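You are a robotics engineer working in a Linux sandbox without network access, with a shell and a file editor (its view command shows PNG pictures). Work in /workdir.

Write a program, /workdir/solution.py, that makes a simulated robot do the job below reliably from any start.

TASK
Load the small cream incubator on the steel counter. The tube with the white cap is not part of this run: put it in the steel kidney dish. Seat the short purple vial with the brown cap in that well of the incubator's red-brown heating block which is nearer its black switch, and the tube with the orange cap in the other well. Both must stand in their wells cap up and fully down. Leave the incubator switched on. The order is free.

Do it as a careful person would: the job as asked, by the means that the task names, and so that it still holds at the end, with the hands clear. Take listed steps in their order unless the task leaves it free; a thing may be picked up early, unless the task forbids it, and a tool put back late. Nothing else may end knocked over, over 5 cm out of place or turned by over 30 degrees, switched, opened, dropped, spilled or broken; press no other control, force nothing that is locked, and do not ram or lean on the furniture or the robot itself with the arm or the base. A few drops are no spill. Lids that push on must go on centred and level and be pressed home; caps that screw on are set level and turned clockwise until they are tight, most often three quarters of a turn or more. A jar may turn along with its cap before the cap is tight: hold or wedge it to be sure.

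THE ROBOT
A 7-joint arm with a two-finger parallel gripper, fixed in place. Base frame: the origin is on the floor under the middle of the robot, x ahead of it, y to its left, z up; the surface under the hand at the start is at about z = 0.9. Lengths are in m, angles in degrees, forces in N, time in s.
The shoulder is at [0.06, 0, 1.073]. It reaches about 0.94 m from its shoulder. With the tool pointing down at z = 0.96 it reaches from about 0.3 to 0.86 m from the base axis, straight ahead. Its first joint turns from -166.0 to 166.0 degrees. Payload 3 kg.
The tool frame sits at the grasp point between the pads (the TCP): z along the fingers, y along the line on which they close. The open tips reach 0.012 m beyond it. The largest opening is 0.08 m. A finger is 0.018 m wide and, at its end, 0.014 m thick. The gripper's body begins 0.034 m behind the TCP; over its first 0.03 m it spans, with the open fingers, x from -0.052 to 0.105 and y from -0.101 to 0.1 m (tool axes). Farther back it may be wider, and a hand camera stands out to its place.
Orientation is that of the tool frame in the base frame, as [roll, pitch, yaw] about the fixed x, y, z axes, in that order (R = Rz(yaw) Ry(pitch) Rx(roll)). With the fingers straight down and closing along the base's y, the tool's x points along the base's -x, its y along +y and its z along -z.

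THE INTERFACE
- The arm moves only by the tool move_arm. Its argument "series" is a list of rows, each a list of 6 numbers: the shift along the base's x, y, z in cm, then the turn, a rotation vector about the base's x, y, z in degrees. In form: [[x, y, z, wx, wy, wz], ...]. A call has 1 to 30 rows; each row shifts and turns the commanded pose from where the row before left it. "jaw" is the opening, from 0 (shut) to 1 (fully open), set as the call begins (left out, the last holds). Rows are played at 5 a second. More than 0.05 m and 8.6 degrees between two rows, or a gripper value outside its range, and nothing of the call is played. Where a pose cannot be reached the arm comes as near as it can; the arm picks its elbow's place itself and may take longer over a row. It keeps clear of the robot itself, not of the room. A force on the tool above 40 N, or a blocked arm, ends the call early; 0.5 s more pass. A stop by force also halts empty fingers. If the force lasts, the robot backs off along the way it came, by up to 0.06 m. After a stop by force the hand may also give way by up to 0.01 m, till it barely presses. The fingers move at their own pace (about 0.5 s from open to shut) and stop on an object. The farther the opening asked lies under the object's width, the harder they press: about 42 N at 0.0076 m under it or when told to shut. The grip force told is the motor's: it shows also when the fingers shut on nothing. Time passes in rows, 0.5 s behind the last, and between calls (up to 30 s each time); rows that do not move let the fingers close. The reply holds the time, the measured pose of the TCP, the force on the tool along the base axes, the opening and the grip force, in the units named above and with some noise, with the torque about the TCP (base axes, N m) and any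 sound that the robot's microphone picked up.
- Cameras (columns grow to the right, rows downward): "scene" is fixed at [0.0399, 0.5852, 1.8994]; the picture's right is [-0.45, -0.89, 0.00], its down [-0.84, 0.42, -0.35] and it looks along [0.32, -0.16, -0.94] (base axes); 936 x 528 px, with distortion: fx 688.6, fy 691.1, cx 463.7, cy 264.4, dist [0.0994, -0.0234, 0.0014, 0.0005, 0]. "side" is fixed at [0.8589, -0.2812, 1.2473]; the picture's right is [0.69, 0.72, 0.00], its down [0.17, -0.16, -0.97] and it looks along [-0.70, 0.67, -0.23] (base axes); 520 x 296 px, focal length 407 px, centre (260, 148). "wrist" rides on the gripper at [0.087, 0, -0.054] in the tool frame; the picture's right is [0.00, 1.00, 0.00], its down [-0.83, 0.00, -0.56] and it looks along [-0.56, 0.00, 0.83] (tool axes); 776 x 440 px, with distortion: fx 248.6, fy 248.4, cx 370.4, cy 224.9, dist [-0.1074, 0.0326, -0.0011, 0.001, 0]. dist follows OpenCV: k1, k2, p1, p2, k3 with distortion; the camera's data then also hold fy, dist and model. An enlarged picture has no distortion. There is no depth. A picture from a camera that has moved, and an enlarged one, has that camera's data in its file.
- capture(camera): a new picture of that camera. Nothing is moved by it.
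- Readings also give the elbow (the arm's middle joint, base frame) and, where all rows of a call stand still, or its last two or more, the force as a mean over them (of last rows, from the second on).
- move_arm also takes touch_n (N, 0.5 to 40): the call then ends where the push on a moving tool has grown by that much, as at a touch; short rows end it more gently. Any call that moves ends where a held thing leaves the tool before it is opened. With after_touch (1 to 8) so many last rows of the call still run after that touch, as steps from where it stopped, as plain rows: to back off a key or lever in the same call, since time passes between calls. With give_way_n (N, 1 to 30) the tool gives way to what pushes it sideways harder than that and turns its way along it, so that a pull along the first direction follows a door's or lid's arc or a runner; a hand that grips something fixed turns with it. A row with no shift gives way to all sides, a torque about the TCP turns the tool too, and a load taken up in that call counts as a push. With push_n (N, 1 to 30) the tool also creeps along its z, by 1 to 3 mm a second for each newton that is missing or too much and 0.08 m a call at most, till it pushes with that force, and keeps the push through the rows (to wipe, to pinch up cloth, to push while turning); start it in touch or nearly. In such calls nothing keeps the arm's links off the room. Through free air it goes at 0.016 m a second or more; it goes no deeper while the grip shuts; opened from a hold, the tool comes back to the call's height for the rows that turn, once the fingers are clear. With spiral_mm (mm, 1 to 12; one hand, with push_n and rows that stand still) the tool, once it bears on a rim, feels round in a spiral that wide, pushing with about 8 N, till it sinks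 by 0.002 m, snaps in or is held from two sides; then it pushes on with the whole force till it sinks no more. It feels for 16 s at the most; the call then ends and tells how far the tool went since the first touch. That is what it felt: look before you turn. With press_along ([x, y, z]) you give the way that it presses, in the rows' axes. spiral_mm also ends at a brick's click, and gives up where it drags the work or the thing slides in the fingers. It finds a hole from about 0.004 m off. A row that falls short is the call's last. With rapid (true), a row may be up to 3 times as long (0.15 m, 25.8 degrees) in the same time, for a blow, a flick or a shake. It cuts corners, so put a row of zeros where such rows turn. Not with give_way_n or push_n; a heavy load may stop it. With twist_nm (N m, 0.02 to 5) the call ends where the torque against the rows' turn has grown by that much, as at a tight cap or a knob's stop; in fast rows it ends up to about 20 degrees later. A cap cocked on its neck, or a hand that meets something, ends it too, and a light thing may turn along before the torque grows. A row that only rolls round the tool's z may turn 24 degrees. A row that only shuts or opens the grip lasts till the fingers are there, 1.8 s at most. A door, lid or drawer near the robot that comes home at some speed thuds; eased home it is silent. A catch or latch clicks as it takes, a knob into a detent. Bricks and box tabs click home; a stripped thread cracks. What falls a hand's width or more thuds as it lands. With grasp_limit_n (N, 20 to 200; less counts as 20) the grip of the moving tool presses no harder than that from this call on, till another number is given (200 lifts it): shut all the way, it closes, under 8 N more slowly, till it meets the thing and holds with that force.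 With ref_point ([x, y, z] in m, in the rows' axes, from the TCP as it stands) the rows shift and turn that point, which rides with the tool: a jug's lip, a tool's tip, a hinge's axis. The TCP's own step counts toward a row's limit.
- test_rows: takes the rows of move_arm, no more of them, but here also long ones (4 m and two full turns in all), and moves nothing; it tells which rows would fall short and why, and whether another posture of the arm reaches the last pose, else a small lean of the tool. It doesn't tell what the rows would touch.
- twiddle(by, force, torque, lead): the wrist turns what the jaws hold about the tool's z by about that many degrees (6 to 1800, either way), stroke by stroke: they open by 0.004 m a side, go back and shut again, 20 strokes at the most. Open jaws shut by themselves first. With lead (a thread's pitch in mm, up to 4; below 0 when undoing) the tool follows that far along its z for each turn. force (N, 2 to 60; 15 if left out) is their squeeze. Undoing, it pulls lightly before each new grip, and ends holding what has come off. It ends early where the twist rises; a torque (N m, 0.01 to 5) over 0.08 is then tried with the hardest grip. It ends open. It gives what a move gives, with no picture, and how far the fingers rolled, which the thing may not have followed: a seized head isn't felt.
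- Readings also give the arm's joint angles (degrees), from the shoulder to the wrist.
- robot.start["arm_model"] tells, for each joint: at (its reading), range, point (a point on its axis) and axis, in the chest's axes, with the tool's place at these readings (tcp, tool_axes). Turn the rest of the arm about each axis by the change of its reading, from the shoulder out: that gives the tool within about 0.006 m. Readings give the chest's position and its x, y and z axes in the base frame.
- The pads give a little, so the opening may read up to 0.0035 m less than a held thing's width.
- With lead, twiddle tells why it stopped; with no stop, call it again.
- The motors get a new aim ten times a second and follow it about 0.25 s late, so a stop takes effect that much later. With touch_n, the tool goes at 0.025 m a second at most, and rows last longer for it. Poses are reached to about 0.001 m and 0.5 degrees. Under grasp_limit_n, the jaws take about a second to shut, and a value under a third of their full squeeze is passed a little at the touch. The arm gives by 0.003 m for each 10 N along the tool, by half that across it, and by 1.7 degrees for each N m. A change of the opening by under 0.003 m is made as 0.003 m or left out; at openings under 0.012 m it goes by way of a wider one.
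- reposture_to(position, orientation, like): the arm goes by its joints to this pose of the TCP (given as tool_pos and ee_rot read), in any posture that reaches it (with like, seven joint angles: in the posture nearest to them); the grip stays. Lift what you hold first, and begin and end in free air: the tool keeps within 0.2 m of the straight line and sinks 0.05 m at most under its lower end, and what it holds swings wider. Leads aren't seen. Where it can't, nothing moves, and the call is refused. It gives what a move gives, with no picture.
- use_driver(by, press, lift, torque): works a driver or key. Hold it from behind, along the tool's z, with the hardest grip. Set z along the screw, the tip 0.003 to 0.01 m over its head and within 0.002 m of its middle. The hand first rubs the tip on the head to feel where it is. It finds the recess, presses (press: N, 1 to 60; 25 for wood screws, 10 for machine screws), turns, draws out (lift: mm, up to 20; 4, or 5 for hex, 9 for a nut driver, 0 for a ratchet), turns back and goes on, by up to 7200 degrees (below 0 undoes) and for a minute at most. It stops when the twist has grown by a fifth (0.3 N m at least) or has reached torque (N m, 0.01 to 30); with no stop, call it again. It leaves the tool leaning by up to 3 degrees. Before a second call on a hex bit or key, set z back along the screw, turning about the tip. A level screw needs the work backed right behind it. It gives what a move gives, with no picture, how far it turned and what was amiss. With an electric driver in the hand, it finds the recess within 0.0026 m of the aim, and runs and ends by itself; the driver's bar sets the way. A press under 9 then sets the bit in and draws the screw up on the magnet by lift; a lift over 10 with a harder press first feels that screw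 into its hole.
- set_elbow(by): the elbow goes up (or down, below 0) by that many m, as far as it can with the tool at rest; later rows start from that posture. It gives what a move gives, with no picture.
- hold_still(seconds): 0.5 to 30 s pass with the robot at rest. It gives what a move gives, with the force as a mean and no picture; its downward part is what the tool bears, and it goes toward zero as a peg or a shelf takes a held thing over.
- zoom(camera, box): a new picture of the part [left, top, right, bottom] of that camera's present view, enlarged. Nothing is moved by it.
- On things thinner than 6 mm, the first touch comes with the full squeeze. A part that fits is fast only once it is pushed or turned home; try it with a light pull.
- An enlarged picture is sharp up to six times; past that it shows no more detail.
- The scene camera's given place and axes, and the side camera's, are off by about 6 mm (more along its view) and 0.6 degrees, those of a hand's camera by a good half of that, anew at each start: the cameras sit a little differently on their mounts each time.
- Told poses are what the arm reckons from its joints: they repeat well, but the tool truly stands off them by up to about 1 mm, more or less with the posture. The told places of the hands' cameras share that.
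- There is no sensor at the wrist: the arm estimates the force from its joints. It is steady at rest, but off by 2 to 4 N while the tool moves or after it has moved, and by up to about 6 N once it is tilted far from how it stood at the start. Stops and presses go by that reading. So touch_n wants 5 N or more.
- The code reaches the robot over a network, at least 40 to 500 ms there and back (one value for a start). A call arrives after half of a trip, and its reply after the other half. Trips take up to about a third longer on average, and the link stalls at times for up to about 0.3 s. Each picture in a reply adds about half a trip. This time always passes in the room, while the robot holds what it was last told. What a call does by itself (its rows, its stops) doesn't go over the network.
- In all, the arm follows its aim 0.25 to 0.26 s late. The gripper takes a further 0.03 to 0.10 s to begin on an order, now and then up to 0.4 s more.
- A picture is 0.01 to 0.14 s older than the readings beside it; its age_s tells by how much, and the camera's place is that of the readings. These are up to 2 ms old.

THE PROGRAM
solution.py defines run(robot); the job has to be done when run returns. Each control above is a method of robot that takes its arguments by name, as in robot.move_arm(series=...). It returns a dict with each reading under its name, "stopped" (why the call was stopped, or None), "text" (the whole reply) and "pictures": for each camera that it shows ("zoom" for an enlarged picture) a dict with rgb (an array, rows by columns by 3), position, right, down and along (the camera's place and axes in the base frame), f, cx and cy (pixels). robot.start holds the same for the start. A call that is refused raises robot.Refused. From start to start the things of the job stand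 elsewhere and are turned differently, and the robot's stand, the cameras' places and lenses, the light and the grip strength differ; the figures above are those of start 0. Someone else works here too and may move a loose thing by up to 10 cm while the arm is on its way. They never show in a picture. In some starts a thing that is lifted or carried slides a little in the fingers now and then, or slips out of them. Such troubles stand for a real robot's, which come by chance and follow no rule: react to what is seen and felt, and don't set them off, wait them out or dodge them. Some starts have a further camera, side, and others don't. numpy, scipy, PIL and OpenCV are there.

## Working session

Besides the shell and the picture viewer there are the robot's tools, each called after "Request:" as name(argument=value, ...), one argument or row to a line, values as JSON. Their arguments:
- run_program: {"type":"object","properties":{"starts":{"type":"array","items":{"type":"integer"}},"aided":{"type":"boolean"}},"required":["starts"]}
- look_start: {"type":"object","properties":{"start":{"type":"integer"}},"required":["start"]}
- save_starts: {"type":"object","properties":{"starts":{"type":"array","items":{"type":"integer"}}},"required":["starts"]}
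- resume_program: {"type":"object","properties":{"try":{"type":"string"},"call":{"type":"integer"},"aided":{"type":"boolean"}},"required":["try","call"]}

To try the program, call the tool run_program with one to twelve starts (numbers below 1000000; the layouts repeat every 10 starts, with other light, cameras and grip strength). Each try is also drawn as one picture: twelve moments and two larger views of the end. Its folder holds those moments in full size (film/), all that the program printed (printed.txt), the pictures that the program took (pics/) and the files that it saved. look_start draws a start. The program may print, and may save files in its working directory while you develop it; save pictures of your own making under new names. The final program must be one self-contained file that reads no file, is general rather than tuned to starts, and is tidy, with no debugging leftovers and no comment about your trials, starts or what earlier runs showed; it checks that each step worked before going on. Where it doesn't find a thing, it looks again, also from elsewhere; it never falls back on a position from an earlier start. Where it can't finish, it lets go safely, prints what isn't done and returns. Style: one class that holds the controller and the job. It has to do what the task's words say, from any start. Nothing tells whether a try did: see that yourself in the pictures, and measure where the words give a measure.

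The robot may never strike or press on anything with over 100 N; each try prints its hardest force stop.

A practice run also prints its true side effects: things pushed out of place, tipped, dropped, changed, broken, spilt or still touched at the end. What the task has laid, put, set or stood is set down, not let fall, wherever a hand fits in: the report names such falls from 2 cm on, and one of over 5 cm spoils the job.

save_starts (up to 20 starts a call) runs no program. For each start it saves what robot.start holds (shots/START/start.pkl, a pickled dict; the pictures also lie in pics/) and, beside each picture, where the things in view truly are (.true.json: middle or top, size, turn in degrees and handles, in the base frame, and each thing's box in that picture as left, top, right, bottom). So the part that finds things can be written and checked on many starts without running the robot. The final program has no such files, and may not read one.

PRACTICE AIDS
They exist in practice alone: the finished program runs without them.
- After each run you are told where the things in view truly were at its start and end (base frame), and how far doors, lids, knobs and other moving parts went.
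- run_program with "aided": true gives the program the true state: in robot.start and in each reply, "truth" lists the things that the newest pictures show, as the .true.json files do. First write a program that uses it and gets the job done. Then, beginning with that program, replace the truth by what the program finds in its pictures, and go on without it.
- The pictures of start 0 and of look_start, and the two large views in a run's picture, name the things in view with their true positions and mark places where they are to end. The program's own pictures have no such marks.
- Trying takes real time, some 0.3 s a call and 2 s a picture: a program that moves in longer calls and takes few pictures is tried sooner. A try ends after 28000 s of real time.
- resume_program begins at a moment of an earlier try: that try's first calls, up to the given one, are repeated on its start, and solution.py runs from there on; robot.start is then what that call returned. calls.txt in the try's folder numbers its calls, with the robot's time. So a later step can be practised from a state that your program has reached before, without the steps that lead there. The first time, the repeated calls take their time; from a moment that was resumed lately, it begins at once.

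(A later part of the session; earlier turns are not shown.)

```bash
cd /workdir; grep -v "pic p" runs/010_start23/log.txt | grep -v "match white\|match orange" | sed -n 1,110p | cut -c1-170
```

```text
[0] 0.0 > find_bench
[1] 0.0      search 1.69 [0.727 0.276 0.   ]
[1] 0.0 > measure_bench
[3] 9.1 move_arm 30 {} [-22.6 -29.2 248.2] [0 0 0] gap 0.08 q [42, 28, -30, 71, 14, 84, 14]  
[4] 9.1      search 1.91 [-0.016 -0.01   0.   ]
[6] 11.4 move_arm 3 {} [ 14.6   0.  202.7] [0 0 0] gap 0.08 q [40, 34, -28, 68, 16, 81, 14]  
[9] 15.3 move_arm 13 {} [ -4.6  29.8 154.1] [100   0   0] gap 0.08 q [34, 31, -12, 78, 7, 72, -79]  
[12] 19.1 move_arm 13 {} [-62.9 -17.  167.5] [180   8 -18] gap 0.08 q [24, 7, 0, 117, 0, 36, -157]  
[13] 19.1      calib 1.00 [-2.000e-04  3.000e-03 -2.000e-03 -1.036e-01  3.200e-03 -1.600e-03
  1.000e-04 -2.354e-01 -1.260e-01 -1.104e-01]
[13] 19.1 < measure_bench True
[13] 19.1 < find_bench True
[13] 19.1 > find_dish
[15] 24.0 move_arm 17 {} [-210.3 -306.   272.1] [150   0   0] gap 0.08 q [13, -22, -15, 126, -6, 75, -149]  
[16] 24.0      search 0.86 [-0.254 -0.412 88.   ]
[18] 28.1 move_arm 7 {} [-247.6 -422.5  271.3] [120   0   0] gap 0.08 q [3, -25, -20, 128, -8, 76, -134]  
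[19] 28.1      search 0.94 [-0.254 -0.412 88.   ]
[19] 28.1      dish 0.58 [-0.2538 -0.4123 88.1111] [-0.2542 -0.4112 88.1036]
[19] 28.1 < find_dish True
[19] 28.1 > find spore test vial
[21] 32.6 move_arm 10 {} [-284.5 -306.5  235.2] [ 59  -1 -15] gap 0.08 q [-6, -44, 0, 153, 1, 56, -66]  
[22] 32.6      match brown 0.00 None  0.0s
[24] 37.8 move_arm 13 {} [-254.2  -57.4  234.1] [  0   7 -13] gap 0.08 q [-10, -33, 34, 141, 24, 55, 10]  
[25] 37.8      match brown 0.19 foot [-293, -93, 0] az -21 tilt 0 err [ 1.5 -0.  -1.9] t0 0.2s
[27] 42.7 move_arm 11 {} [ -73.7 -143.7  234.5] [ 60   3 -14] gap 0.08 q [-12, -3, 24, 117, 2, 51, -49]  
[28] 42.7      match brown 0.14 foot [24, 32, 20] az -8 tilt 2 err [319.2 124.4  18.1] t0 0.2s
[30] 49.7 move_arm 18 {} [-267.8 -427.9  231.8] [  0  -5 -14] gap 0.08 q [-32, -35, 8, 147, 7, 53, -28]  
[31] 49.7      match brown 0.00 None  0.0s
[33] 57.0 move_arm 25 {} [-20.3  -5.1 281.6] [ 60   6 -14] gap 0.08 q [-8, 16, 36, 90, -11, 63, -30]  
[34] 57.0      match brown 0.24 foot [26, -28, 20] az -117 tilt 6 err [319.5  62.7  17.9] t0 0.0s
[36] 62.7 move_arm 15 {} [ -71.3 -298.   296.3] [  0  -1 -15] gap 0.08 q [-24, -6, 20, 112, 3, 59, -4]  
[37] 62.7      match brown 0.08 foot [140, -210, 69] az -140 tilt 90 err [ 415.1 -134.6   41.2] t0 0.0s
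[39] 67.6 move_arm 12 {} [-284.3 -284.6  234.5] [-60  -1 -15] gap 0.08 q [-28, -48, 22, 153, 21, 59, 41]  
[40] 67.6      match brown 0.00 None  0.0s
[41] 67.6    short row 4, 5, 6, 7, 8, 9, 10, 11, 12, 13 (row 4: the arm would meet the robot's body; short by 0.007 m and 2.0 degrees; another posture of the arm reaches 
[43] 72.8 move_arm 14 {} [-255.5  -57.2  234.5] [  0   7 -13] gap 0.08 q [-8, -33, 32, 141, 22, 54, 12]  
[44] 72.8      match brown 0.20 foot [-293, -94, 0] az 2 tilt 1 err [ 1.5 -0.8 -1.9] t0 0.2s
[46] 77.8 move_arm 11 {} [ -73.8 -145.   233.8] [ 60   3 -15] gap 0.08 q [-10, -3, 22, 117, 2, 51, -48]  
[47] 77.8      match brown 0.14 foot [23, 31, 20] az 33 tilt 3 err [318.8 124.5  18. ] t0 0.2s
[49] 84.8 move_arm 18 {} [-267.6 -427.2  234.2] [  0  -6 -14] gap 0.08 q [-30, -35, 7, 147, 5, 53, -26]  
[50] 84.8      match brown 0.00 None  0.0s
[52] 92.3 move_arm 25 {} [-20.7  -4.7 281.5] [ 60   6 -14] gap 0.08 q [-4, 15, 31, 89, -9, 63, -32]  
[53] 92.3      match brown 0.27 foot [25, -32, 20] az 102 tilt 1 err [319.8  60.6  18.1] t0 0.1s
[55] 98.3 move_arm 15 {} [ -71.3 -297.2  294.8] [  0  -1 -15] gap 0.08 q [-19, -6, 15, 112, 2, 59, -4]  
[56] 98.3      match brown 0.00 None  0.0s
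[56] 98.3 < find False
[56] 98.3 > deliver counterweight tube
[56] 98.3 > find counterweight tube
[58] 104.2 move_arm 16 {} [ -5.6 -10.8 215.2] [  0   6 -14] gap 0.08 q [-4, 18, 30, 95, -12, 54, 29]  
[59] 104.2      match brown 0.07 foot [23, 27, 20] az 133 tilt 3 err [316.6 120.7  18.1] t0 0.1s
[59] 104.2 < find True
[59] 104.2 > pick counterweight tube
[60] 108.7 move_arm 2 {'jaw': 0.45} [ -5.9 -10.8 214.9] [  0   6 -14] gap 0.0351 q [-4, 18, 30, 95, -12, 54, 29]  
[62] 112.5 move_arm 14 {} [ 16.5   4.5 117.3] [90  0  0] gap 0.0351 q [-5, 41, 40, 76, -26, 72, -55]  
[62] 112.5 > spot counterweight tube
[63] 112.5 < spot True
[65] 114.3 move_arm 2 {} [ 39.2  22.3 116.5] [89  0  0] gap 0.0351 q [0, 47, 38, 65, -27, 76, -54]  
[65] 114.3 > spot counterweight tube
[66] 114.3 < spot True
[67] 115.6 move_arm 1 {} [ 39.1  22.1 116.4] [89  0  0] gap 0.0351 q [0, 47, 38, 65, -27, 76, -54]  
[68] 118.5 move_arm 3 {'touch_n': 8} [39.1 21.7 61.7] [89  0  0] gap 0.0351 q [0, 49, 36, 70, -28, 70, -53]  
[69] 120.4 move_arm 2 {'jaw': 0.0} [39.  21.5 61.8] [89  0  0] gap 0.0157 q [0, 49, 36, 70, -28, 70, -53]  
[70] 121.8 move_arm 1 {} [39.6 22.2 81.4] [89  0  0] gap 0.0157 q [0, 48, 36, 68, -28, 72, -54]  
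[70] 121.8 < pick True
[70] 121.8 > see_grip counterweight tube
[71] 121.8 < see_grip None
[71] 121.8 > put_in_dish
[73] 128.9 move_arm 27 {} [-254.2 -413.3   73.4] [88  0  0] gap 0.0157 q [-48, -15, 29, 150, 10, 44, -115]  
[73] 128.9 > see_grip counterweight tube
[74] 128.9 < see_grip None
[74] 128.9 > spot_dish
[75] 128.9      dish 0.72 [-0.2542 -0.4113 88.9675] [-0.2542 -0.4112 88.1036]
[75] 128.9 < spot_dish True
[76] 130.8 move_arm 1 {} [-254.1 -413.2   73.2] [88  0  0] gap 0.0157 q [-48, -15, 29, 150, 10, 44, -115]  
[77] 134.1 move_arm 4 {'touch_n': 6} [-253.  -412.8   18.2] [88  0  0] gap 0.0157 q [-49, -7, 30, 152, 5, 34, -111] stopped in row 4: the force on the tool changed by as 
[78] 135.6 move_arm 2 {'jaw': 0.246} [-253.3 -412.9   18.9] [88  0  0] gap 0.0194 q [-49, -7, 30, 152, 5, 34, -111]  
[79] 136.9 move_arm 3 {} [-254.2 -412.2   72.8] [88  0  0] gap 0.0197 q [-47, -15, 28, 150, 9, 44, -114]  
[79] 136.9 < put_in_dish True
[79] 136.9 > find counterweight tube
[81] 140.3 move_arm 6 {} [-323.9 -372.6  150. ] [ 90 -10 -28] gap 0.0197 q [-56, -68, 47, 172, 64, 49, -149]  
[82] 140.3      match brown 0.00 None  0.0s
[82] 140.3 < find True
[82] 140.3 < deliver True
[82] 140.3 > display_lit
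[84] 147.8 move_arm 25 {} [-33.8   9.9 164.8] [90  0  0] gap 0.0197 q [-104, -55, 99, 84, 53, 87, -93]  
[85] 147.8 < display_lit False
[86] 149.5 move_arm 2 {'jaw': 0.0} [-33.4  10.3 164.9] [90  0  0] gap 0.0 q [-104, -54, 99, 84, 54, 87, -93]  
[88] 151.3 move_arm 5 {} [-27.2  20.9 113.2] [90  0  0] gap 0.0 q [-104, -58, 102, 85, 58, 82, -93] stopped in row 5: the arm was blocked; the commanded pose is 
[89] 152.8 move_arm 4 {} [-26.8  21.4 173.2] [90  0  0] gap 0.0 q [-105, -55, 100, 80, 54, 88, -91]  
[89] 152.8 > display_lit
[91] 153.9 move_arm 1 {} [-33.8  10.3 165.6] [90  0  0] gap 0.0 q [-103, -54, 99, 84, 54, 86, -93]  
[92] 153.9 < display_lit False
[93] 155.2 move_arm 2 {'jaw': 0.0} [-33.7  10.3 165.6] [90  0  0] gap 0.0 q [-103, -54, 99, 84, 54, 86, -93]  
[95] 157.0 move_arm 5 {} [-26.2  19.8 113.8] [90  0  0] gap 0.0 q [-104, -58, 103, 85, 56, 82, -93] stopped in row 5: the arm was blocked; the commanded pose is 
[96] 158.0 move_arm 4 {} [-26.   19.9 115. ] [90  0  0] gap 0.0 q [-104, -58, 102, 85, 56, 82, -93] stopped in row 2: the arm was blocked (forearm on something  
[96] 158.0 > display_lit
[98] 159.4 move_arm 3 {} [-33.1   9.2 164.8] [90  0  0] gap 0.0 q [-103, -54, 99, 84, 53, 86, -93]  
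[99] 159.4 < display_lit False
[100] 160.8 move_arm 2 {'jaw': 0.0} [-33.    9.2 164.6] [90  0  0] gap 0.0 q [-103, -54, 99, 84, 53, 86, -93]  
[102] 162.6 move_arm 5 {} [-28.9  21.4 112.9] [90  0  0] gap 0.0 q [-104, -57, 103, 86, 56, 82, -93] stopped in row 5: the arm was blocked; the commanded pose is 
[103] 164.1 move_arm 4 {} [-28.7  21.1 172.8] [90  0  0] gap 0.0 q [-105, -54, 101, 80, 53, 87, -91]  
[103] 164.1 > display_lit
[105] 165.2 move_arm 1 {} [-32.9  10.  165.5] [90  0  0] gap 0.0 q [-104, -53, 100, 84, 52, 86, -92]  
[106] 165.2 < display_lit False
[107] 166.5 move_arm 2 {'jaw': 0.0} [-32.8  10.1 165.6] [90  0  0] gap 0.0 q [-104, -53, 100, 84, 52, 86, -92]  
[109] 168.3 move_arm 5 {} [-25.   20.7 112.7] [89  0  0] gap 0.0 q [-105, -57, 104, 85, 55, 81, -92] stopped in row 5: the arm was blocked (forearm on something  
[110] 169.3 move_arm 4 {} [-24.7  20.4 112.5] [89  0  0] gap 0.0 q [-105, -57, 104, 85, 55, 81, -92] stopped in row 2: the arm was blocked; the commanded pose is 
[110] 169.3 > display_lit
[112] 170.8 move_arm 3 {} [-33.8  10.4 165.3] [90  0  0] gap 0.0 q [-104, -53, 101, 84, 52, 85, -92]  
[113] 170.8 < display_lit False
```

```bash
cd /workdir; grep -v "pic p" runs/010_start23/log.txt | awk -F'[][]' '$2>=160 && $2<=200' | cut -c1-200; grep -v "pic p" runs/010_start23/log.txt | awk -F'[][]' '$2>=330 && $2<=340' | cut -c1-220
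```

```text
[160] 265.4 move_arm 12 {} [-247.9  -68.   233.5] [ 60   7 -13] gap 0.0 q [-60, -77, 57, 135, 68, 93, -82]  
[161] 265.4      match white 0.55 foot [-276, -60, 9] az 0 tilt 90 err [ 17.4 352.5  -5.6] t90 0.3s
[161] 265.4      match brown 0.00 None  0.0s
[161] 265.4      match orange 0.91 foot [-209, -59, 9] az 180 tilt 90 err [ 1.3  0.5 -1.6] t90 0.3s
[161] 265.4 < find True
[161] 265.4 > pick cell fluid tube
[163] 274.4 move_arm 20 {} [-264.3  -59.9   71.3] [180   0 -45] gap 0.0 q [14, -14, 12, 156, -102, 16, -57]  
[164] 275.6 move_arm 2 {'jaw': 0.45} [-264.3  -59.9   71.4] [180   0 -45] gap 0.036 q [14, -14, 12, 156, -102, 16, -57]  
[164] 275.6 > spot cell fluid tube
[165] 275.6      match orange 0.96 foot [-209, -60, 8] az 180 tilt 90 err [ 2.1 -0.6 -1.7] t90 0.2s
[165] 275.6 < spot True
[166] 277.0 move_arm 1 {} [-262.3  -60.2   71.5] [180   0 -45] gap 0.036 q [14, -14, 12, 156, -102, 16, -57]  
[167] 279.2 move_arm 3 {'touch_n': 8} [-261.8  -60.    43.8] [180   0 -45] gap 0.036 q [15, -9, 12, 154, -110, 19, -48] stopped in row 2: the force on the tool changed by as much a 
[168] 280.7 move_arm 4 {} [-262.7  -60.7  104.3] [180   0 -45] gap 0.036 q [14, -20, 11, 158, -88, 15, -71]  
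[168] 280.7 > find cell fluid tube
[170] 285.2 move_arm 18 {} [-323.5  -83.   147.2] [120  14 -27] gap 0.036 q [32, -42, -4, 172, -10, 21, -82]  
[171] 285.2      match white 0.48 foot [-277, -59, 9] az -0 tilt 90 err [ 16.3 352.1  -5.4] t90 0.3s
[171] 285.2      match brown 0.52 foot [-293, -93, 0] az 113 tilt 0 err [ 1.7  0.2 -1.9] t0 0.2s
[171] 285.2      match orange 0.81 foot [-210, -59, 8] az 180 tilt 90 err [ 1.   0.4 -1.5] t90 0.3s
[171] 285.2 < find True
[171] 285.2 > pick cell fluid tube
[173] 289.7 move_arm 12 {} [-249.7  -60.2   74.4] [180   0   0] gap 0.036 q [46, -8, -19, 144, -4, 44, -150]  
[173] 289.7 > spot cell fluid tube
[174] 289.7      match orange 0.87 foot [-210, -60, 9] az 180 tilt 90 err [ 0.8 -0.3 -1.5] t90 0.2s
[174] 289.7 < spot True
[175] 291.1 move_arm 1 {} [-249.7  -60.1   74.5] [180   0   0] gap 0.036 q [46, -8, -19, 144, -4, 44, -149]  
[176] 294.2 move_arm 4 {'touch_n': 8} [-249.7  -59.2   14.3] [180   0   0] gap 0.036 q [46, 0, -19, 146, -1, 34, -151]  
[177] 296.4 move_arm 2 {'jaw': 0.0} [-249.6  -59.2   14.5] [180   0   0] gap 0.0157 q [46, 0, -19, 146, -1, 34, -151]  
[178] 297.8 move_arm 1 {} [-249.7  -59.7   34.3] [180   0   0] gap 0.0157 q [46, -3, -18, 146, -2, 37, -150]  
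[178] 297.8 < pick True
[178] 297.8 > see_grip cell fluid tube
[179] 297.8      match orange 0.53 foot [-212, -60, 24] az -180 tilt 89 err [-1.1 -0.  -5.2] t90 0.4s
[179] 297.8 < see_grip None
[179] 297.8 > put_in_well
[179] 297.8 < put_in_well False
[179] 297.8 > set_aside
[181] 300.2 move_arm 4 {} [-188.3  -60.2   58. ] [180   0  -1] gap 0.0157 q [44, 2, -20, 135, 1, 43, -156]  
[181] 300.2 > see_grip cell fluid tube
[182] 300.2      match orange 0.62 foot [-150, -60, 49] az -180 tilt 90 err [-1.3 -0.6 -4.9] t91 0.5s
[182] 300.2 < see_grip None
[183] 301.7 move_arm 1 {} [-188.3  -60.    58.2] [180   0  -1] gap 0.0157 q [44, 2, -20, 135, 0, 42, -155]  
[184] 304.5 move_arm 3 {'touch_n': 6} [-188.8  -59.5   14.4] [179   0  -1] gap 0.0157 q [43, 7, -18, 136, 4, 36, -157] stopped in row 3: the force on the tool changed by as much a 
[185] 305.8 move_arm 2 {'jaw': 0.375} [-188.8  -59.5   14.4] [179   0  -1] gap 0.0296 q [43, 7, -18, 136, 4, 36, -157]  
[186] 307.1 move_arm 3 {} [-188.8  -60.2   69.7] [179   0  -1] gap 0.0296 q [43, 1, -18, 134, 0, 44, -155]  
[186] 307.1 < set_aside None
[186] 307.1 > find cell fluid tube
[188] 310.6 move_arm 13 {} [-226.3  -62.1  165.3] [ 90   6 -14] gap 0.0296 q [33, -19, -7, 145, -5, 39, -60]  
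[189] 310.6      match white 0.55 foot [-216, -59, 9] az -0 tilt 90 err [ 77.4 352.6  -5.4] t90 0.3s
[189] 310.6      match brown 0.45 foot [-292, -93, 0] az 162 tilt 0 err [ 2.1 -0.2 -1.9] t0 0.2s
[189] 310.6      match orange 0.93 foot [-149, -59, 8] az 180 tilt 90 err [ 1.  -0.4 -1.5] t90 0.3s
[189] 310.6 < find True
[189] 310.6 > pick cell fluid tube
[191] 315.7 move_arm 14 {} [-188.2  -58.5   68.3] [0 0 0] gap 0.0296 q [25, 2, 0, 134, 0, 45, 25]  
[192] 316.8 move_arm 2 {'jaw': 0.45} [-188.4  -59.3   68.2] [0 0 0] gap 0.0357 q [25, 1, 0, 134, 0, 45, 24]  
[192] 316.8 > spot cell fluid tube
[193] 316.8      match orange 0.84 foot [-150, -60, 8] az 180 tilt 90 err [-0.4 -0.9 -1.8] t90 0.2s
[193] 316.8 < spot True
[194] 318.2 move_arm 1 {} [-190.   -58.6   68.1] [0 0 0] gap 0.0357 q [25, 1, 0, 134, 0, 45, 25]  
[195] 321.0 move_arm 3 {'touch_n': 8} [-190.3  -60.2   14.2] [0 0 0] gap 0.0357 q [25, 7, 0, 136, 0, 37, 25]  
[196] 322.7 move_arm 2 {'jaw': 0.0} [-190.4  -60.2   14.3] [0 0 0] gap 0.0157 q [25, 7, 0, 136, 0, 37, 25]  
[197] 324.1 move_arm 1 {} [-190.2  -60.1   34. ] [0 0 0] gap 0.0157 q [25, 5, 0, 135, 0, 40, 25]  
[197] 324.1 < pick True
[197] 324.1 > see_grip cell fluid tube
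[198] 324.1      match orange 0.54 foot [-150, -60, 27] az -180 tilt 90 err [-0.2 -0.7 -2.5] t90 0.4s
[198] 324.1 < see_grip None
[198] 324.1 > put_in_well
[198] 324.1 < put_in_well False
[198] 324.1 > set_aside
[200] 326.1 move_arm 2 {} [-190.8  -60.3   54.9] [0 0 0] gap 0.0157 q [24, 2, 0, 134, 1, 43, 24]  
[200] 326.1 > see_grip cell fluid tube
[330] 480.1 move_arm 1 {} [-191.1  -59.9   33.4] [0 0 0] gap 0.0157 q [17, 5, 8, 136, 0, 40, 25]  
[330] 480.1 < pick True
[330] 480.1 > see_grip cell fluid tube
[331] 480.1      match orange 0.55 foot [-151, -60, 27] az 179 tilt 90 err [-1.1 -0.1 -2.2] t90 0.3s
[331] 480.1 < see_grip None
[331] 480.1 > put_in_well
[331] 480.1 < put_in_well False
[331] 480.1 > set_aside
[333] 482.1 move_arm 2 {} [-190.7  -60.5   56. ] [1 0 1] gap 0.0157 q [17, 2, 8, 134, 0, 44, 24]  
[333] 482.1 > see_grip cell fluid tube
[334] 482.1      match orange 0.54 foot [-150, -60, 49] az 180 tilt 90 err [-0.4 -0.7 -2.5] t90 0.5s
[334] 482.1 < see_grip None
[335] 483.6 move_arm 1 {} [-189.7  -59.8   55.8] [1 0 0] gap 0.0157 q [17, 2, 8, 134, -1, 43, 25]  
[336] 486.2 move_arm 3 {'touch_n': 6} [-190.8  -60.5   14.3] [1 0 0] gap 0.0157 q [17, 7, 8, 136, -1, 37, 25] stopped in row 3: the force on the tool passed its limit at  
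[337] 487.1 move_arm 1 {} [-190.7  -60.5   34.4] [1 0 0] gap 0.0157 q [16, 5, 8, 136, 0, 40, 24]  
[337] 487.1 > see_grip cell fluid tube
[338] 487.1      match orange 0.55 foot [-150, -60, 28] az -180 tilt 90 err [-0.5 -0.9 -3. ] t90 0.3s
[338] 487.1 < see_grip None
[338] 487.1 > put_in_well
[338] 487.1 < put_in_well False
[338] 487.1 > set_aside
[340] 489.0 move_arm 2 {} [-190.4  -60.1   55.3] [1 0 1] gap 0.0157 q [16, 3, 8, 134, 0, 44, 24]  
[340] 489.0 > see_grip cell fluid tube
```

```bash
cd /workdir; cat runs/010_start24/printed.txt; grep -E "^\[[0-9]+\] [0-9.]+ (<)|block|forearm|thud" runs/010_start24/log.txt | grep -v -E "see_grip|changed by as much" | cut -c1-100 | awk '{printf "%s %s %s | ", $1,$4,$5} END {print ""}' | cut -c1-5000
```

```text
Setback: the purple vial slipped out of the fingers.
Setback: the tube with the orange cap slipped out of the fingers.
{'the white-capped tube is in the dish': True, 'the incubator is on': True, 'the vial is in its well': np.True_, 'the orange-capped tube is in its well': np.True_}
[13] measure_bench True | [13] find_bench True | [16] find_dish True | [52] find False | [55] find True | [59] spot True | [63] pick True | [68] spot_dish True | [72] put_in_dish True | [75] find True | [75] deliver True | [78] display_lit False | [87] display_lit True | [123] find False | [123] deliver False | [126] find True | [126] pick False | [132] push_out True | [135] find True | [139] spot True | [143] pick True | [144] put_in_well False | [151] set_aside None | [154] find True | [158] spot True | [162] pick True | [163] put_in_well False | [170] set_aside None | [173] find True | [177] spot True | [181] pick True | [182] put_in_well False | [189] set_aside None | [192] find True | [196] spot True | [200] pick True | [201] put_in_well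 False | [208] set_aside None | [211] find True | [215] spot True | [219] pick True | [220] put_in_well False | [227] set_aside None | [230] find True | [234] spot True | [238] pick True | [239] put_in_well False | [246] set_aside None | [249] find True | [253] spot True | [257] pick True | [258] put_in_well False | [265] set_aside None | [268] find True | [272] spot True | [276] pick True | [277] put_in_well False | [284] set_aside None | [287] find True | [291] spot True | [295] pick True | [296] put_in_well False | [303] set_aside None | [306] find True | [310] spot True | [314] pick True | [315] put_in_well False | [322] set_aside None | [325] find True | [329] spot True | [333] pick True | [334] put_in_well False | [344] set_aside None | [347] find True | [351] spot True | [355] pick True | [356] put_in_well False | [366] set_aside None | [369] find True | [373] spot True | [377] pick True | [378] put_in_well False | [385] set_aside None | [385] deliver False | [394] find True | [394] deliver True | [397] display_lit True | [400] find True | [404] spot True | [412] find True | [416] spot True | [420] pick True | [428] put_in_well True | [431] find True | [431] deliver True | [434] find True | [438] spot True | [442] pick True | [443] put_in_well False | [450] set_aside None | [453] find True | [457] spot True | [461] pick True | [462] put_in_well False | [472] set_aside None | [475] find True | [479] spot True | [483] pick True | [484] put_in_well False | [494] set_aside None | [497] find True | [501] spot True | [505] pick True | [506] put_in_well False | [519] set_aside None | [522] find True | [526] spot True | [530] pick True | [531] put_in_well False | [538] set_aside None | [541] find True | [545] spot True | [549] pick True | [550] put_in_well False | [557] set_aside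 None | [560] find True | [564] spot True | [568] pick True | [569] put_in_well False | [579] set_aside None | [582] find True | [586] spot True | [590] pick True | [591] put_in_well False | [598] set_aside None | [601] find True | [605] spot True | [609] pick True | [610] put_in_well False | [617] set_aside None | [620] find True | [624] spot True | [628] pick True | [629] put_in_well False | [639] set_aside None | [642] find True | [646] spot True | [650] pick True | [651] put_in_well False | [657] find True | [661] spot True | [665] pick True | [666] put_in_well False | [682] set_aside None | [685] find True | [689] spot True | [693] pick True | [701] put_in_well True | [704] find True | [704] deliver True | [713] find True | [713] deliver True | [716] display_lit True | [719] find True | [719] deliver True | [722] find True | [722] deliver True | 
```

```bash
cd /workdir; grep -v "pic p" runs/010_start24/log.txt | grep -v "match white" | awk -F'[][]' '($2>=16 && $2<=34) || ($2>=123 && $2<=165)|| ($2>=394 && $2<=452)' | cut -c1-170 | grep -v -E "^\S+ \S+ [<>] (spot|see_grip)"
```

```text
[16] 19.8      search 0.78 [-2.14e-01 -2.40e-01  2.80e+02]
[16] 19.8      dish 0.70 [-2.139000e-01 -2.398000e-01  2.811586e+02] [ -0.2131  -0.2417 -76.7898]
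[16] 19.8 < find_dish True
[16] 19.8 > find spore test vial
[18] 23.4 move_arm 8 {} [-326.  -335.2  258.1] [120   6 -29] gap 0.0801 q [15, -91, -4, 171, -6, 70, -105]  
[19] 23.4      match brown 0.00 None  0.0s
[19] 23.4      match orange 0.00 foot [-236, -122, 70] az -73 tilt 138 err [ 22.4 -86.3  33.4] t90 0.2s
[21] 28.7 move_arm 14 {} [-238.6  -81.2  233.1] [ 60  10 -11] gap 0.0801 q [8, -38, 31, 144, 25, 57, -36]  
[22] 28.7      match brown 0.37 foot [-279, -6, 0] az -64 tilt 0 err [1.5 0.9 1.1] t0 0.3s
[22] 28.7      match orange 0.86 foot [-210, -61, 9] az -180 tilt 90 err [0.7 0.3 1.5] t90 0.3s
[24] 33.3 move_arm 9 {} [ -75.1 -146.1  233.1] [  0   6 -14] gap 0.0801 q [-20, -19, 42, 128, 16, 52, 14]  
[25] 33.3      match brown 0.13 foot [127, -186, 69] az -62 tilt 90 err [ 419.8 -203.    44.4] t0 0.2s
[25] 33.3      match orange 0.69 foot [17, -22, 56] az 92 tilt 90 err [265.9  79.5  49.8] t90 0.4s
[27] 40.3 move_arm 17 {} [-265.2 -427.3  234.5] [-60  -3 -15] gap 0.0801 q [-7, -62, -3, 162, -4, 66, 52]  
[28] 40.3      match brown 0.00 None  0.0s
[28] 40.3      match orange 0.00 foot [-147, -334, 55] az 116 tilt 120 err [  88.6 -241.7   28.6] t90 0.2s
[30] 47.4 move_arm 25 {} [-21.8  -3.1 282.2] [  0   8 -12] gap 0.0801 q [16, 6, 20, 99, -3, 60, 37]  
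[31] 47.4      match brown 0.09 foot [15, -31, 20] az 116 tilt 2 err [295.4 -24.1  21.2] t0 0.0s
[31] 47.4      match orange 0.77 foot [15, -20, 57] az 88 tilt 90 err [267.   81.4  49.6] t90 0.3s
[33] 53.0 move_arm 16 {} [ -63.5 -318.6  296.6] [ 60   2 -15] gap 0.0801 q [9, -22, -2, 127, -1, 60, -53]  
[34] 53.0      match brown 0.10 foot [142, -210, 69] az -131 tilt 90 err [ 405.6 -223.3   44.4] t0 0.2s
[34] 53.0      match orange 0.02 foot [122, -222, 70] az -100 tilt 90 err [ 365.2 -200.    63.6] t90 0.2s
[123] 194.8      match brown 0.10 foot [146, -219, 69] az -155 tilt 90 err [ 402.6 -223.2   44.4] t0 0.2s
[123] 194.8      match orange 0.11 foot [105, -312, 71] az 19 tilt 90 err [ 393.5 -237.2   63.8] t90 0.3s
[123] 194.8 < find False
[123] 194.8 < deliver False
[123] 194.8 > deliver cell fluid tube
[123] 194.8 > find cell fluid tube
[125] 201.1 move_arm 16 {} [-262.9  -88.7  166.4] [  0  11 -10] gap 0.0 q [21, -36, 23, 155, 21, 45, 29]  
[126] 201.1      match brown 0.70 foot [-280, -6, 0] az 4 tilt 0 err [0.7 0.8 1.4] t0 0.2s
[126] 201.1      match orange 0.92 foot [-210, -61, 8] az -180 tilt 90 err [0.4 0.7 1.7] t90 0.3s
[126] 201.1 < find True
[126] 201.1 > pick cell fluid tube
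[126] 201.1 < pick False
[126] 201.1 > push_out cell fluid tube
[127] 203.6 move_arm 2 {'jaw': 0.0} [-262.8  -88.9  166.4] [  0  11 -10] gap 0.0 q [21, -36, 23, 155, 21, 45, 29]  
[129] 207.1 move_arm 14 {} [-324.7  -60.1   76.6] [90  0  0] gap 0.0 q [40, -21, 15, 155, 8, 45, -42]  
[130] 210.1 move_arm 3 {'touch_n': 6} [-324.6  -60.6   17.1] [90  0  0] gap 0.0 q [38, -12, 17, 158, 6, 34, -40]  
[131] 214.1 move_arm 5 {'touch_n': 6} [-240.2  -61.6   16.6] [90  0  0] gap 0.0 q [33, -4, 12, 149, 2, 35, -47]  
[132] 215.4 move_arm 4 {} [-240.4  -60.9   77.2] [90  0  0] gap 0.0 q [33, -11, 12, 146, 4, 45, -48]  
[132] 215.4 < push_out True
[132] 215.4 > find cell fluid tube
[134] 217.1 move_arm 5 {} [-196.2  -72.8  165.8] [ 90   9 -12] gap 0.0 q [32, -21, 8, 146, 4, 40, -52]  
[135] 217.1      match brown 0.00 foot [-289, 1, 7] az -24 tilt 90 err [ 15.1  -3.  -17.7] t0 0.2s
[135] 217.1      match orange 0.92 foot [-147, -61, 8] az 180 tilt 90 err [0.6 0.5 1.6] t90 0.3s
[135] 217.1 < find True
[135] 217.1 > pick cell fluid tube
[137] 222.4 move_arm 15 {} [-186.4  -59.6   68.8] [180   0   0] gap 0.0 q [36, -4, 4, 139, 0, 44, -140]  
[138] 223.6 move_arm 2 {'jaw': 0.45} [-186.5  -59.8   68.7] [180   0   0] gap 0.0361 q [36, -4, 4, 139, 0, 44, -139]  
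[139] 223.6      match orange 0.87 foot [-146, -61, 8] az 180 tilt 90 err [1.3 0.2 1.6] t90 0.3s
[140] 224.8 move_arm 1 {} [-186.1  -61.3   68.6] [180   0   0] gap 0.0361 q [36, -4, 4, 139, 0, 44, -140]  
[141] 227.5 move_arm 3 {'touch_n': 8} [-185.5  -61.1   14. ] [180   0   0] gap 0.0361 q [36, 3, 5, 141, 0, 36, -139]  
[142] 228.7 move_arm 2 {'jaw': 0.0} [-185.7  -61.2   14. ] [180   0   0] gap 0.0158 q [36, 3, 5, 142, 0, 35, -139]  
[143] 229.6 move_arm 2 {} [-186.1  -61.4   34.4] [180   0   0] gap 0.0158 q [36, 0, 5, 141, 0, 38, -139]  
[143] 229.6 < pick True
[144] 229.6      match orange 0.54 foot [-148, -61, 26] az 180 tilt 89 err [-0.8  0.7 -0.3] t90 0.3s
[144] 229.6 > put_in_well
[144] 229.6 < put_in_well False
[144] 229.6 > set_aside
[146] 231.2 move_arm 2 {} [-188.5  -59.8   57. ] [180   0  -1] gap 0.0158 q [36, -3, 5, 140, -1, 42, -139]  
[147] 231.2      match orange 0.63 foot [-150, -60, 50] az 180 tilt 90 err [-0.6  0.5 -0.1] t90 0.5s
[148] 232.5 move_arm 1 {} [-188.3  -59.8   57. ] [180   0  -1] gap 0.0158 q [36, -3, 5, 141, -1, 41, -138]  
[149] 235.2 move_arm 3 {'touch_n': 6} [-188.3  -60.6   14.2] [180   0  -1] gap 0.0158 q [36, 2, 5, 142, -2, 35, -138] stopped in row 3: the force on the tool changed by a
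[150] 236.4 move_arm 2 {'jaw': 0.375} [-188.3  -60.6   14.2] [180   0  -1] gap 0.0299 q [36, 2, 5, 142, -2, 35, -138]  
[151] 237.6 move_arm 3 {} [-188.3  -61.    69.3] [180   0  -1] gap 0.0299 q [35, -4, 6, 140, 0, 44, -139]  
[151] 237.6 < set_aside None
[151] 237.6 > find cell fluid tube
[153] 239.9 move_arm 8 {} [-260.  -102.8  145.9] [150  20 -23] gap 0.0299 q [37, -38, 9, 169, 10, 18, -114]  
[154] 239.9      match brown 0.36 foot [-280, -4, 0] az 17 tilt 0 err [0.8 2.2 1.1] t0 0.2s
[154] 239.9      match orange 0.88 foot [-149, -61, 9] az -180 tilt 90 err [0.5 0.4 1.7] t90 0.3s
[154] 239.9 < find True
[154] 239.9 > pick cell fluid tube
[156] 243.6 move_arm 8 {} [-188.4  -60.2   68.9] [180   0   0] gap 0.0299 q [36, -4, 4, 139, 0, 44, -139]  
[157] 244.7 move_arm 2 {'jaw': 0.45} [-188.6  -60.4   68.7] [180   0   0] gap 0.0359 q [36, -4, 4, 140, 0, 44, -139]  
[158] 244.7      match orange 0.89 foot [-148, -61, 8] az 180 tilt 90 err [1.5 0.3 1.5] t90 0.2s
[159] 245.9 move_arm 1 {} [-187.9  -60.7   68.8] [180   0   0] gap 0.0359 q [36, -4, 4, 140, 0, 44, -140]  
[160] 248.7 move_arm 3 {'touch_n': 8} [-187.3  -61.2   14.3] [180   0   0] gap 0.0359 q [36, 3, 4, 142, 0, 36, -139]  
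[161] 249.8 move_arm 2 {'jaw': 0.0} [-187.4  -61.3   14.3] [180   0   0] gap 0.0158 q [36, 3, 4, 142, 0, 36, -139]  
[162] 250.8 move_arm 2 {} [-187.4  -61.2   34.6] [180   0   0] gap 0.0158 q [36, 0, 5, 141, 0, 39, -139]  
[162] 250.8 < pick True
[163] 250.8      match orange 0.55 foot [-150, -61, 25] az 180 tilt 88 err [-0.8  0.9 -0.5] t90 0.4s
[163] 250.8 > put_in_well
[163] 250.8 < put_in_well False
[163] 250.8 > set_aside
[165] 252.4 move_arm 2 {} [-187.3  -59.4   57.1] [180   0  -2] gap 0.0158 q [36, -3, 5, 141, -1, 41, -138]  
[394] 504.6      match brown 0.00 None  0.0s
[394] 504.6      match orange 0.00 foot [-241, -299, 77] az 49 tilt 150 err [ -38.4 -223.5   35.6] t90 0.3s
[394] 504.6 < find True
[394] 504.6 < deliver True
[394] 504.6 > display_lit
[396] 511.5 move_arm 22 {} [-10.1  -3.  166.4] [30  0  0] gap 0.0299 q [29, 19, 6, 94, -2, 68, 6]  
[397] 511.5 < display_lit True
[397] 511.5 > deliver spore test vial
[397] 511.5 > find spore test vial
[399] 515.3 move_arm 15 {} [-289.6  -31.5  165.7] [30 12 -9] gap 0.0299 q [39, -28, 13, 152, 10, 42, 15]  
[400] 515.3      match brown 0.65 foot [-280, -5, 0] az 4 tilt 0 err [0.3 1.  1.2] t0 0.2s
[400] 515.3      match orange 0.73 foot [-150, -60, 9] az 180 tilt 90 err [-1.1  0.6  1.7] t90 0.2s
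[400] 515.3 < find True
[400] 515.3 > pick spore test vial
[402] 517.9 move_arm 4 {} [-280.7   -5.7  101.1] [30  0  0] gap 0.0299 q [36, -11, 17, 141, 4, 50, 20]  
[403] 519.1 move_arm 2 {'jaw': 0.45} [-280.6   -5.6  101.1] [30  0  0] gap 0.0359 q [36, -11, 17, 141, 4, 50, 20]  
[404] 519.1      match brown 0.78 foot [-281, -6, 0] az 48 tilt 0 err [-0.2  0.7  1.2] t0 0.2s
[405] 520.2 move_arm 1 {} [-280.6   -5.6  101.1] [30  0  0] gap 0.0359 q [36, -11, 17, 141, 4, 50, 20]  
[406] 523.0 move_arm 3 {'touch_n': 8} [-280.2   -5.4   46.6] [30  0  0] gap 0.0359 q [36, -5, 18, 144, 3, 41, 22]  
[407] 524.1 move_arm 2 {'jaw': 0.0} [-280.4   -5.5   45.9] [30  0  1] gap 0.0156 q [36, -5, 18, 144, 3, 40, 21]  
[408] 525.2 move_arm 2 {} [-280.5   -5.5   66.3] [30  0  1] gap 0.0 q [36, -7, 18, 144, 4, 44, 20] stopped in row 2: the held thing left the tool; the commande 
[409] 526.6 move_arm 4 {} [-280.5   -5.9  126.4] [30  0  1] gap 0.0 q [36, -14, 17, 140, 6, 53, 19]  
[409] 526.6 > find spore test vial
[411] 527.8 move_arm 3 {} [-292.4  -31.   166.1] [30 12 -9] gap 0.0 q [38, -29, 14, 152, 11, 42, 15]  
[412] 527.8      match brown 0.69 foot [-281, -4, 0] az -64 tilt 0 err [-0.   1.2  1. ] t0 0.2s
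[412] 527.8      match orange 0.75 foot [-150, -59, 9] az -180 tilt 90 err [-1.1  0.4  1.6] t90 0.2s
[412] 527.8 < find True
[412] 527.8 > pick spore test vial
[414] 530.4 move_arm 4 {} [-279.8   -3.8  101.5] [30  0  0] gap 0.0 q [35, -11, 18, 141, 5, 49, 20]  
[415] 531.5 move_arm 2 {'jaw': 0.45} [-279.9   -3.9  101.4] [30  0  0] gap 0.0361 q [35, -11, 18, 141, 5, 49, 20]  
[416] 531.5      match brown 0.77 foot [-281, -4, 0] az -81 tilt 0 err [-0.6  1.1  1.3] t0 0.2s
[417] 532.7 move_arm 1 {} [-281.    -4.2  101.4] [30  0  0] gap 0.0361 q [35, -11, 18, 141, 5, 49, 20]  
[418] 535.4 move_arm 3 {'touch_n': 8} [-281.3   -4.    45.9] [30  1  0] gap 0.0361 q [35, -5, 19, 145, 3, 40, 21]  
[419] 536.6 move_arm 2 {'jaw': 0.0} [-281.5   -4.2   46.2] [30  1  0] gap 0.0145 q [35, -5, 19, 145, 3, 40, 21]  
[420] 537.6 move_arm 2 {} [-281.5   -4.5   66.9] [30  1  0] gap 0.0143 q [35, -8, 19, 144, 4, 43, 21]  
[420] 537.6 < pick True
[421] 537.6      match brown 0.77 foot [-281, -3, 19] az -36 tilt 1 err [0.7 0.7 0.4] t1 0.3s
[421] 537.6 > put_in_well
[423] 542.0 move_arm 16 {} [ 19.8  30.4 109.9] [30  0 -1] gap 0.0143 q [27, 29, 10, 87, -6, 63, 9]  
[424] 542.0      match brown 0.78 foot [20, 30, 62] az 86 tilt 0 err [0.7 0.5 0.4] t1 0.3s
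[425] 543.1 move_arm 1 {} [ 20.5  30.8 109.1] [30  0 -1] gap 0.0143 q [27, 30, 10, 86, -6, 64, 9]  
[426] 545.9 move_arm 3 {'touch_n': 6} [21.3 30.1 66.3] [30  0 -1] gap 0.0143 q [27, 32, 10, 89, -7, 59, 10] stopped in row 3: the force on the tool changed by as much a 
[427] 547.0 move_arm 2 {'jaw': 0.4} [21.3 30.1 66.3] [30  0 -1] gap 0.0321 q [27, 32, 10, 89, -7, 59, 10]  
[428] 548.2 move_arm 3 {} [ 21.   30.3 121.8] [30  0 -1] gap 0.0321 q [27, 29, 10, 85, -6, 66, 9]  
[428] 548.2 < put_in_well True
[428] 548.2 > find spore test vial
[430] 549.7 move_arm 4 {} [  0.6  13.5 185.6] [ 30   9 -12] gap 0.0321 q [24, 13, 12, 103, -3, 48, 7]  
[431] 549.7      match brown 0.68 foot [23, 27, 20] az 100 tilt 3 err [ 1.1 -0.7  1.2] t0 0.2s
[431] 549.7      match orange 0.38 foot [43, 72, 8] az -178 tilt 90 err [192.4 130.7   1.7] t90 0.2s
[431] 549.7 < find True
[431] 549.7 < deliver True
[431] 549.7 > deliver cell fluid tube
[431] 549.7 > find cell fluid tube
[433] 554.2 move_arm 12 {} [-207.4  -78.2  168. ] [ 30  10 -11] gap 0.0321 q [28, -24, 13, 148, 8, 41, 4]  
[434] 554.2      match brown 0.00 None  0.0s
[434] 554.2      match orange 0.87 foot [-150, -59, 8] az -180 tilt 90 err [-0.2  0.6  1.4] t90 0.2s
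[434] 554.2 < find True
[434] 554.2 > pick cell fluid tube
[436] 557.2 move_arm 6 {} [-189.4  -59.1   68.2] [0 0 0] gap 0.0321 q [21, -4, 20, 139, 2, 45, 40]  
[437] 558.1 move_arm 2 {'jaw': 0.45} [-189.4  -59.2   68.2] [0 0 0] gap 0.0363 q [21, -4, 20, 139, 2, 45, 40]  
[438] 558.1      match orange 0.80 foot [-150, -59, 8] az -180 tilt 90 err [-0.4  0.6  1.5] t90 0.2s
[439] 559.4 move_arm 1 {} [-190.2  -59.8   68.6] [1 0 0] gap 0.0363 q [21, -4, 20, 140, 2, 44, 39]  
[440] 562.1 move_arm 3 {'touch_n': 8} [-190.1  -59.5   14.1] [1 0 0] gap 0.0363 q [21, 2, 20, 142, -1, 35, 41]  
[441] 563.5 move_arm 2 {'jaw': 0.0} [-190.1  -59.5   14. ] [1 0 0] gap 0.0158 q [21, 3, 20, 142, -1, 35, 41]  
[442] 564.5 move_arm 2 {} [-189.9  -59.5   34. ] [1 0 0] gap 0.0158 q [21, 0, 20, 141, 0, 38, 40]  
[442] 564.5 < pick True
[443] 564.5      match orange 0.49 foot [-153, -58, 9] az -179 tilt 75 err [-2.   1.  -6.9] t90 0.3s
[443] 564.5 > put_in_well
[443] 564.5 < put_in_well False
[443] 564.5 > set_aside
[445] 566.2 move_arm 3 {} [-191.9  -60.3   62.2] [  0   0 -15] gap 0.0158 q [20, -7, 23, 148, -16, 29, 56]  
[446] 566.2      match orange 0.55 foot [-150, -60, 49] az 180 tilt 91 err [-0.9  1.5 -6.8] t105 0.3s
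[447] 567.4 move_arm 1 {} [-192.2  -60.3   63.2] [  0   0 -16] gap 0.0158 q [20, -8, 23, 148, -16, 28, 57]  
[448] 569.9 move_arm 3 {'touch_n': 6} [-192.3  -60.7   23. ] [  0   0 -16] gap 0.0158 q [18, -2, 23, 149, -25, 23, 64] stopped in row 3: the force on the tool changed by 
[449] 571.1 move_arm 2 {'jaw': 0.375} [-192.   -60.5   23.6] [  0   0 -16] gap 0.0299 q [18, -2, 23, 149, -25, 23, 64]  
[450] 572.2 move_arm 3 {} [-192.   -60.7   78.7] [  0   0 -16] gap 0.0299 q [20, -10, 22, 148, -14, 31, 54]  
[450] 572.2 < set_aside None
[450] 572.2 > find cell fluid tube
[452] 573.9 move_arm 5 {} [-206.2  -86.6  166. ] [  0  10 -11] gap 0.0299 q [28, -25, 12, 149, 8, 41, 34]  
```

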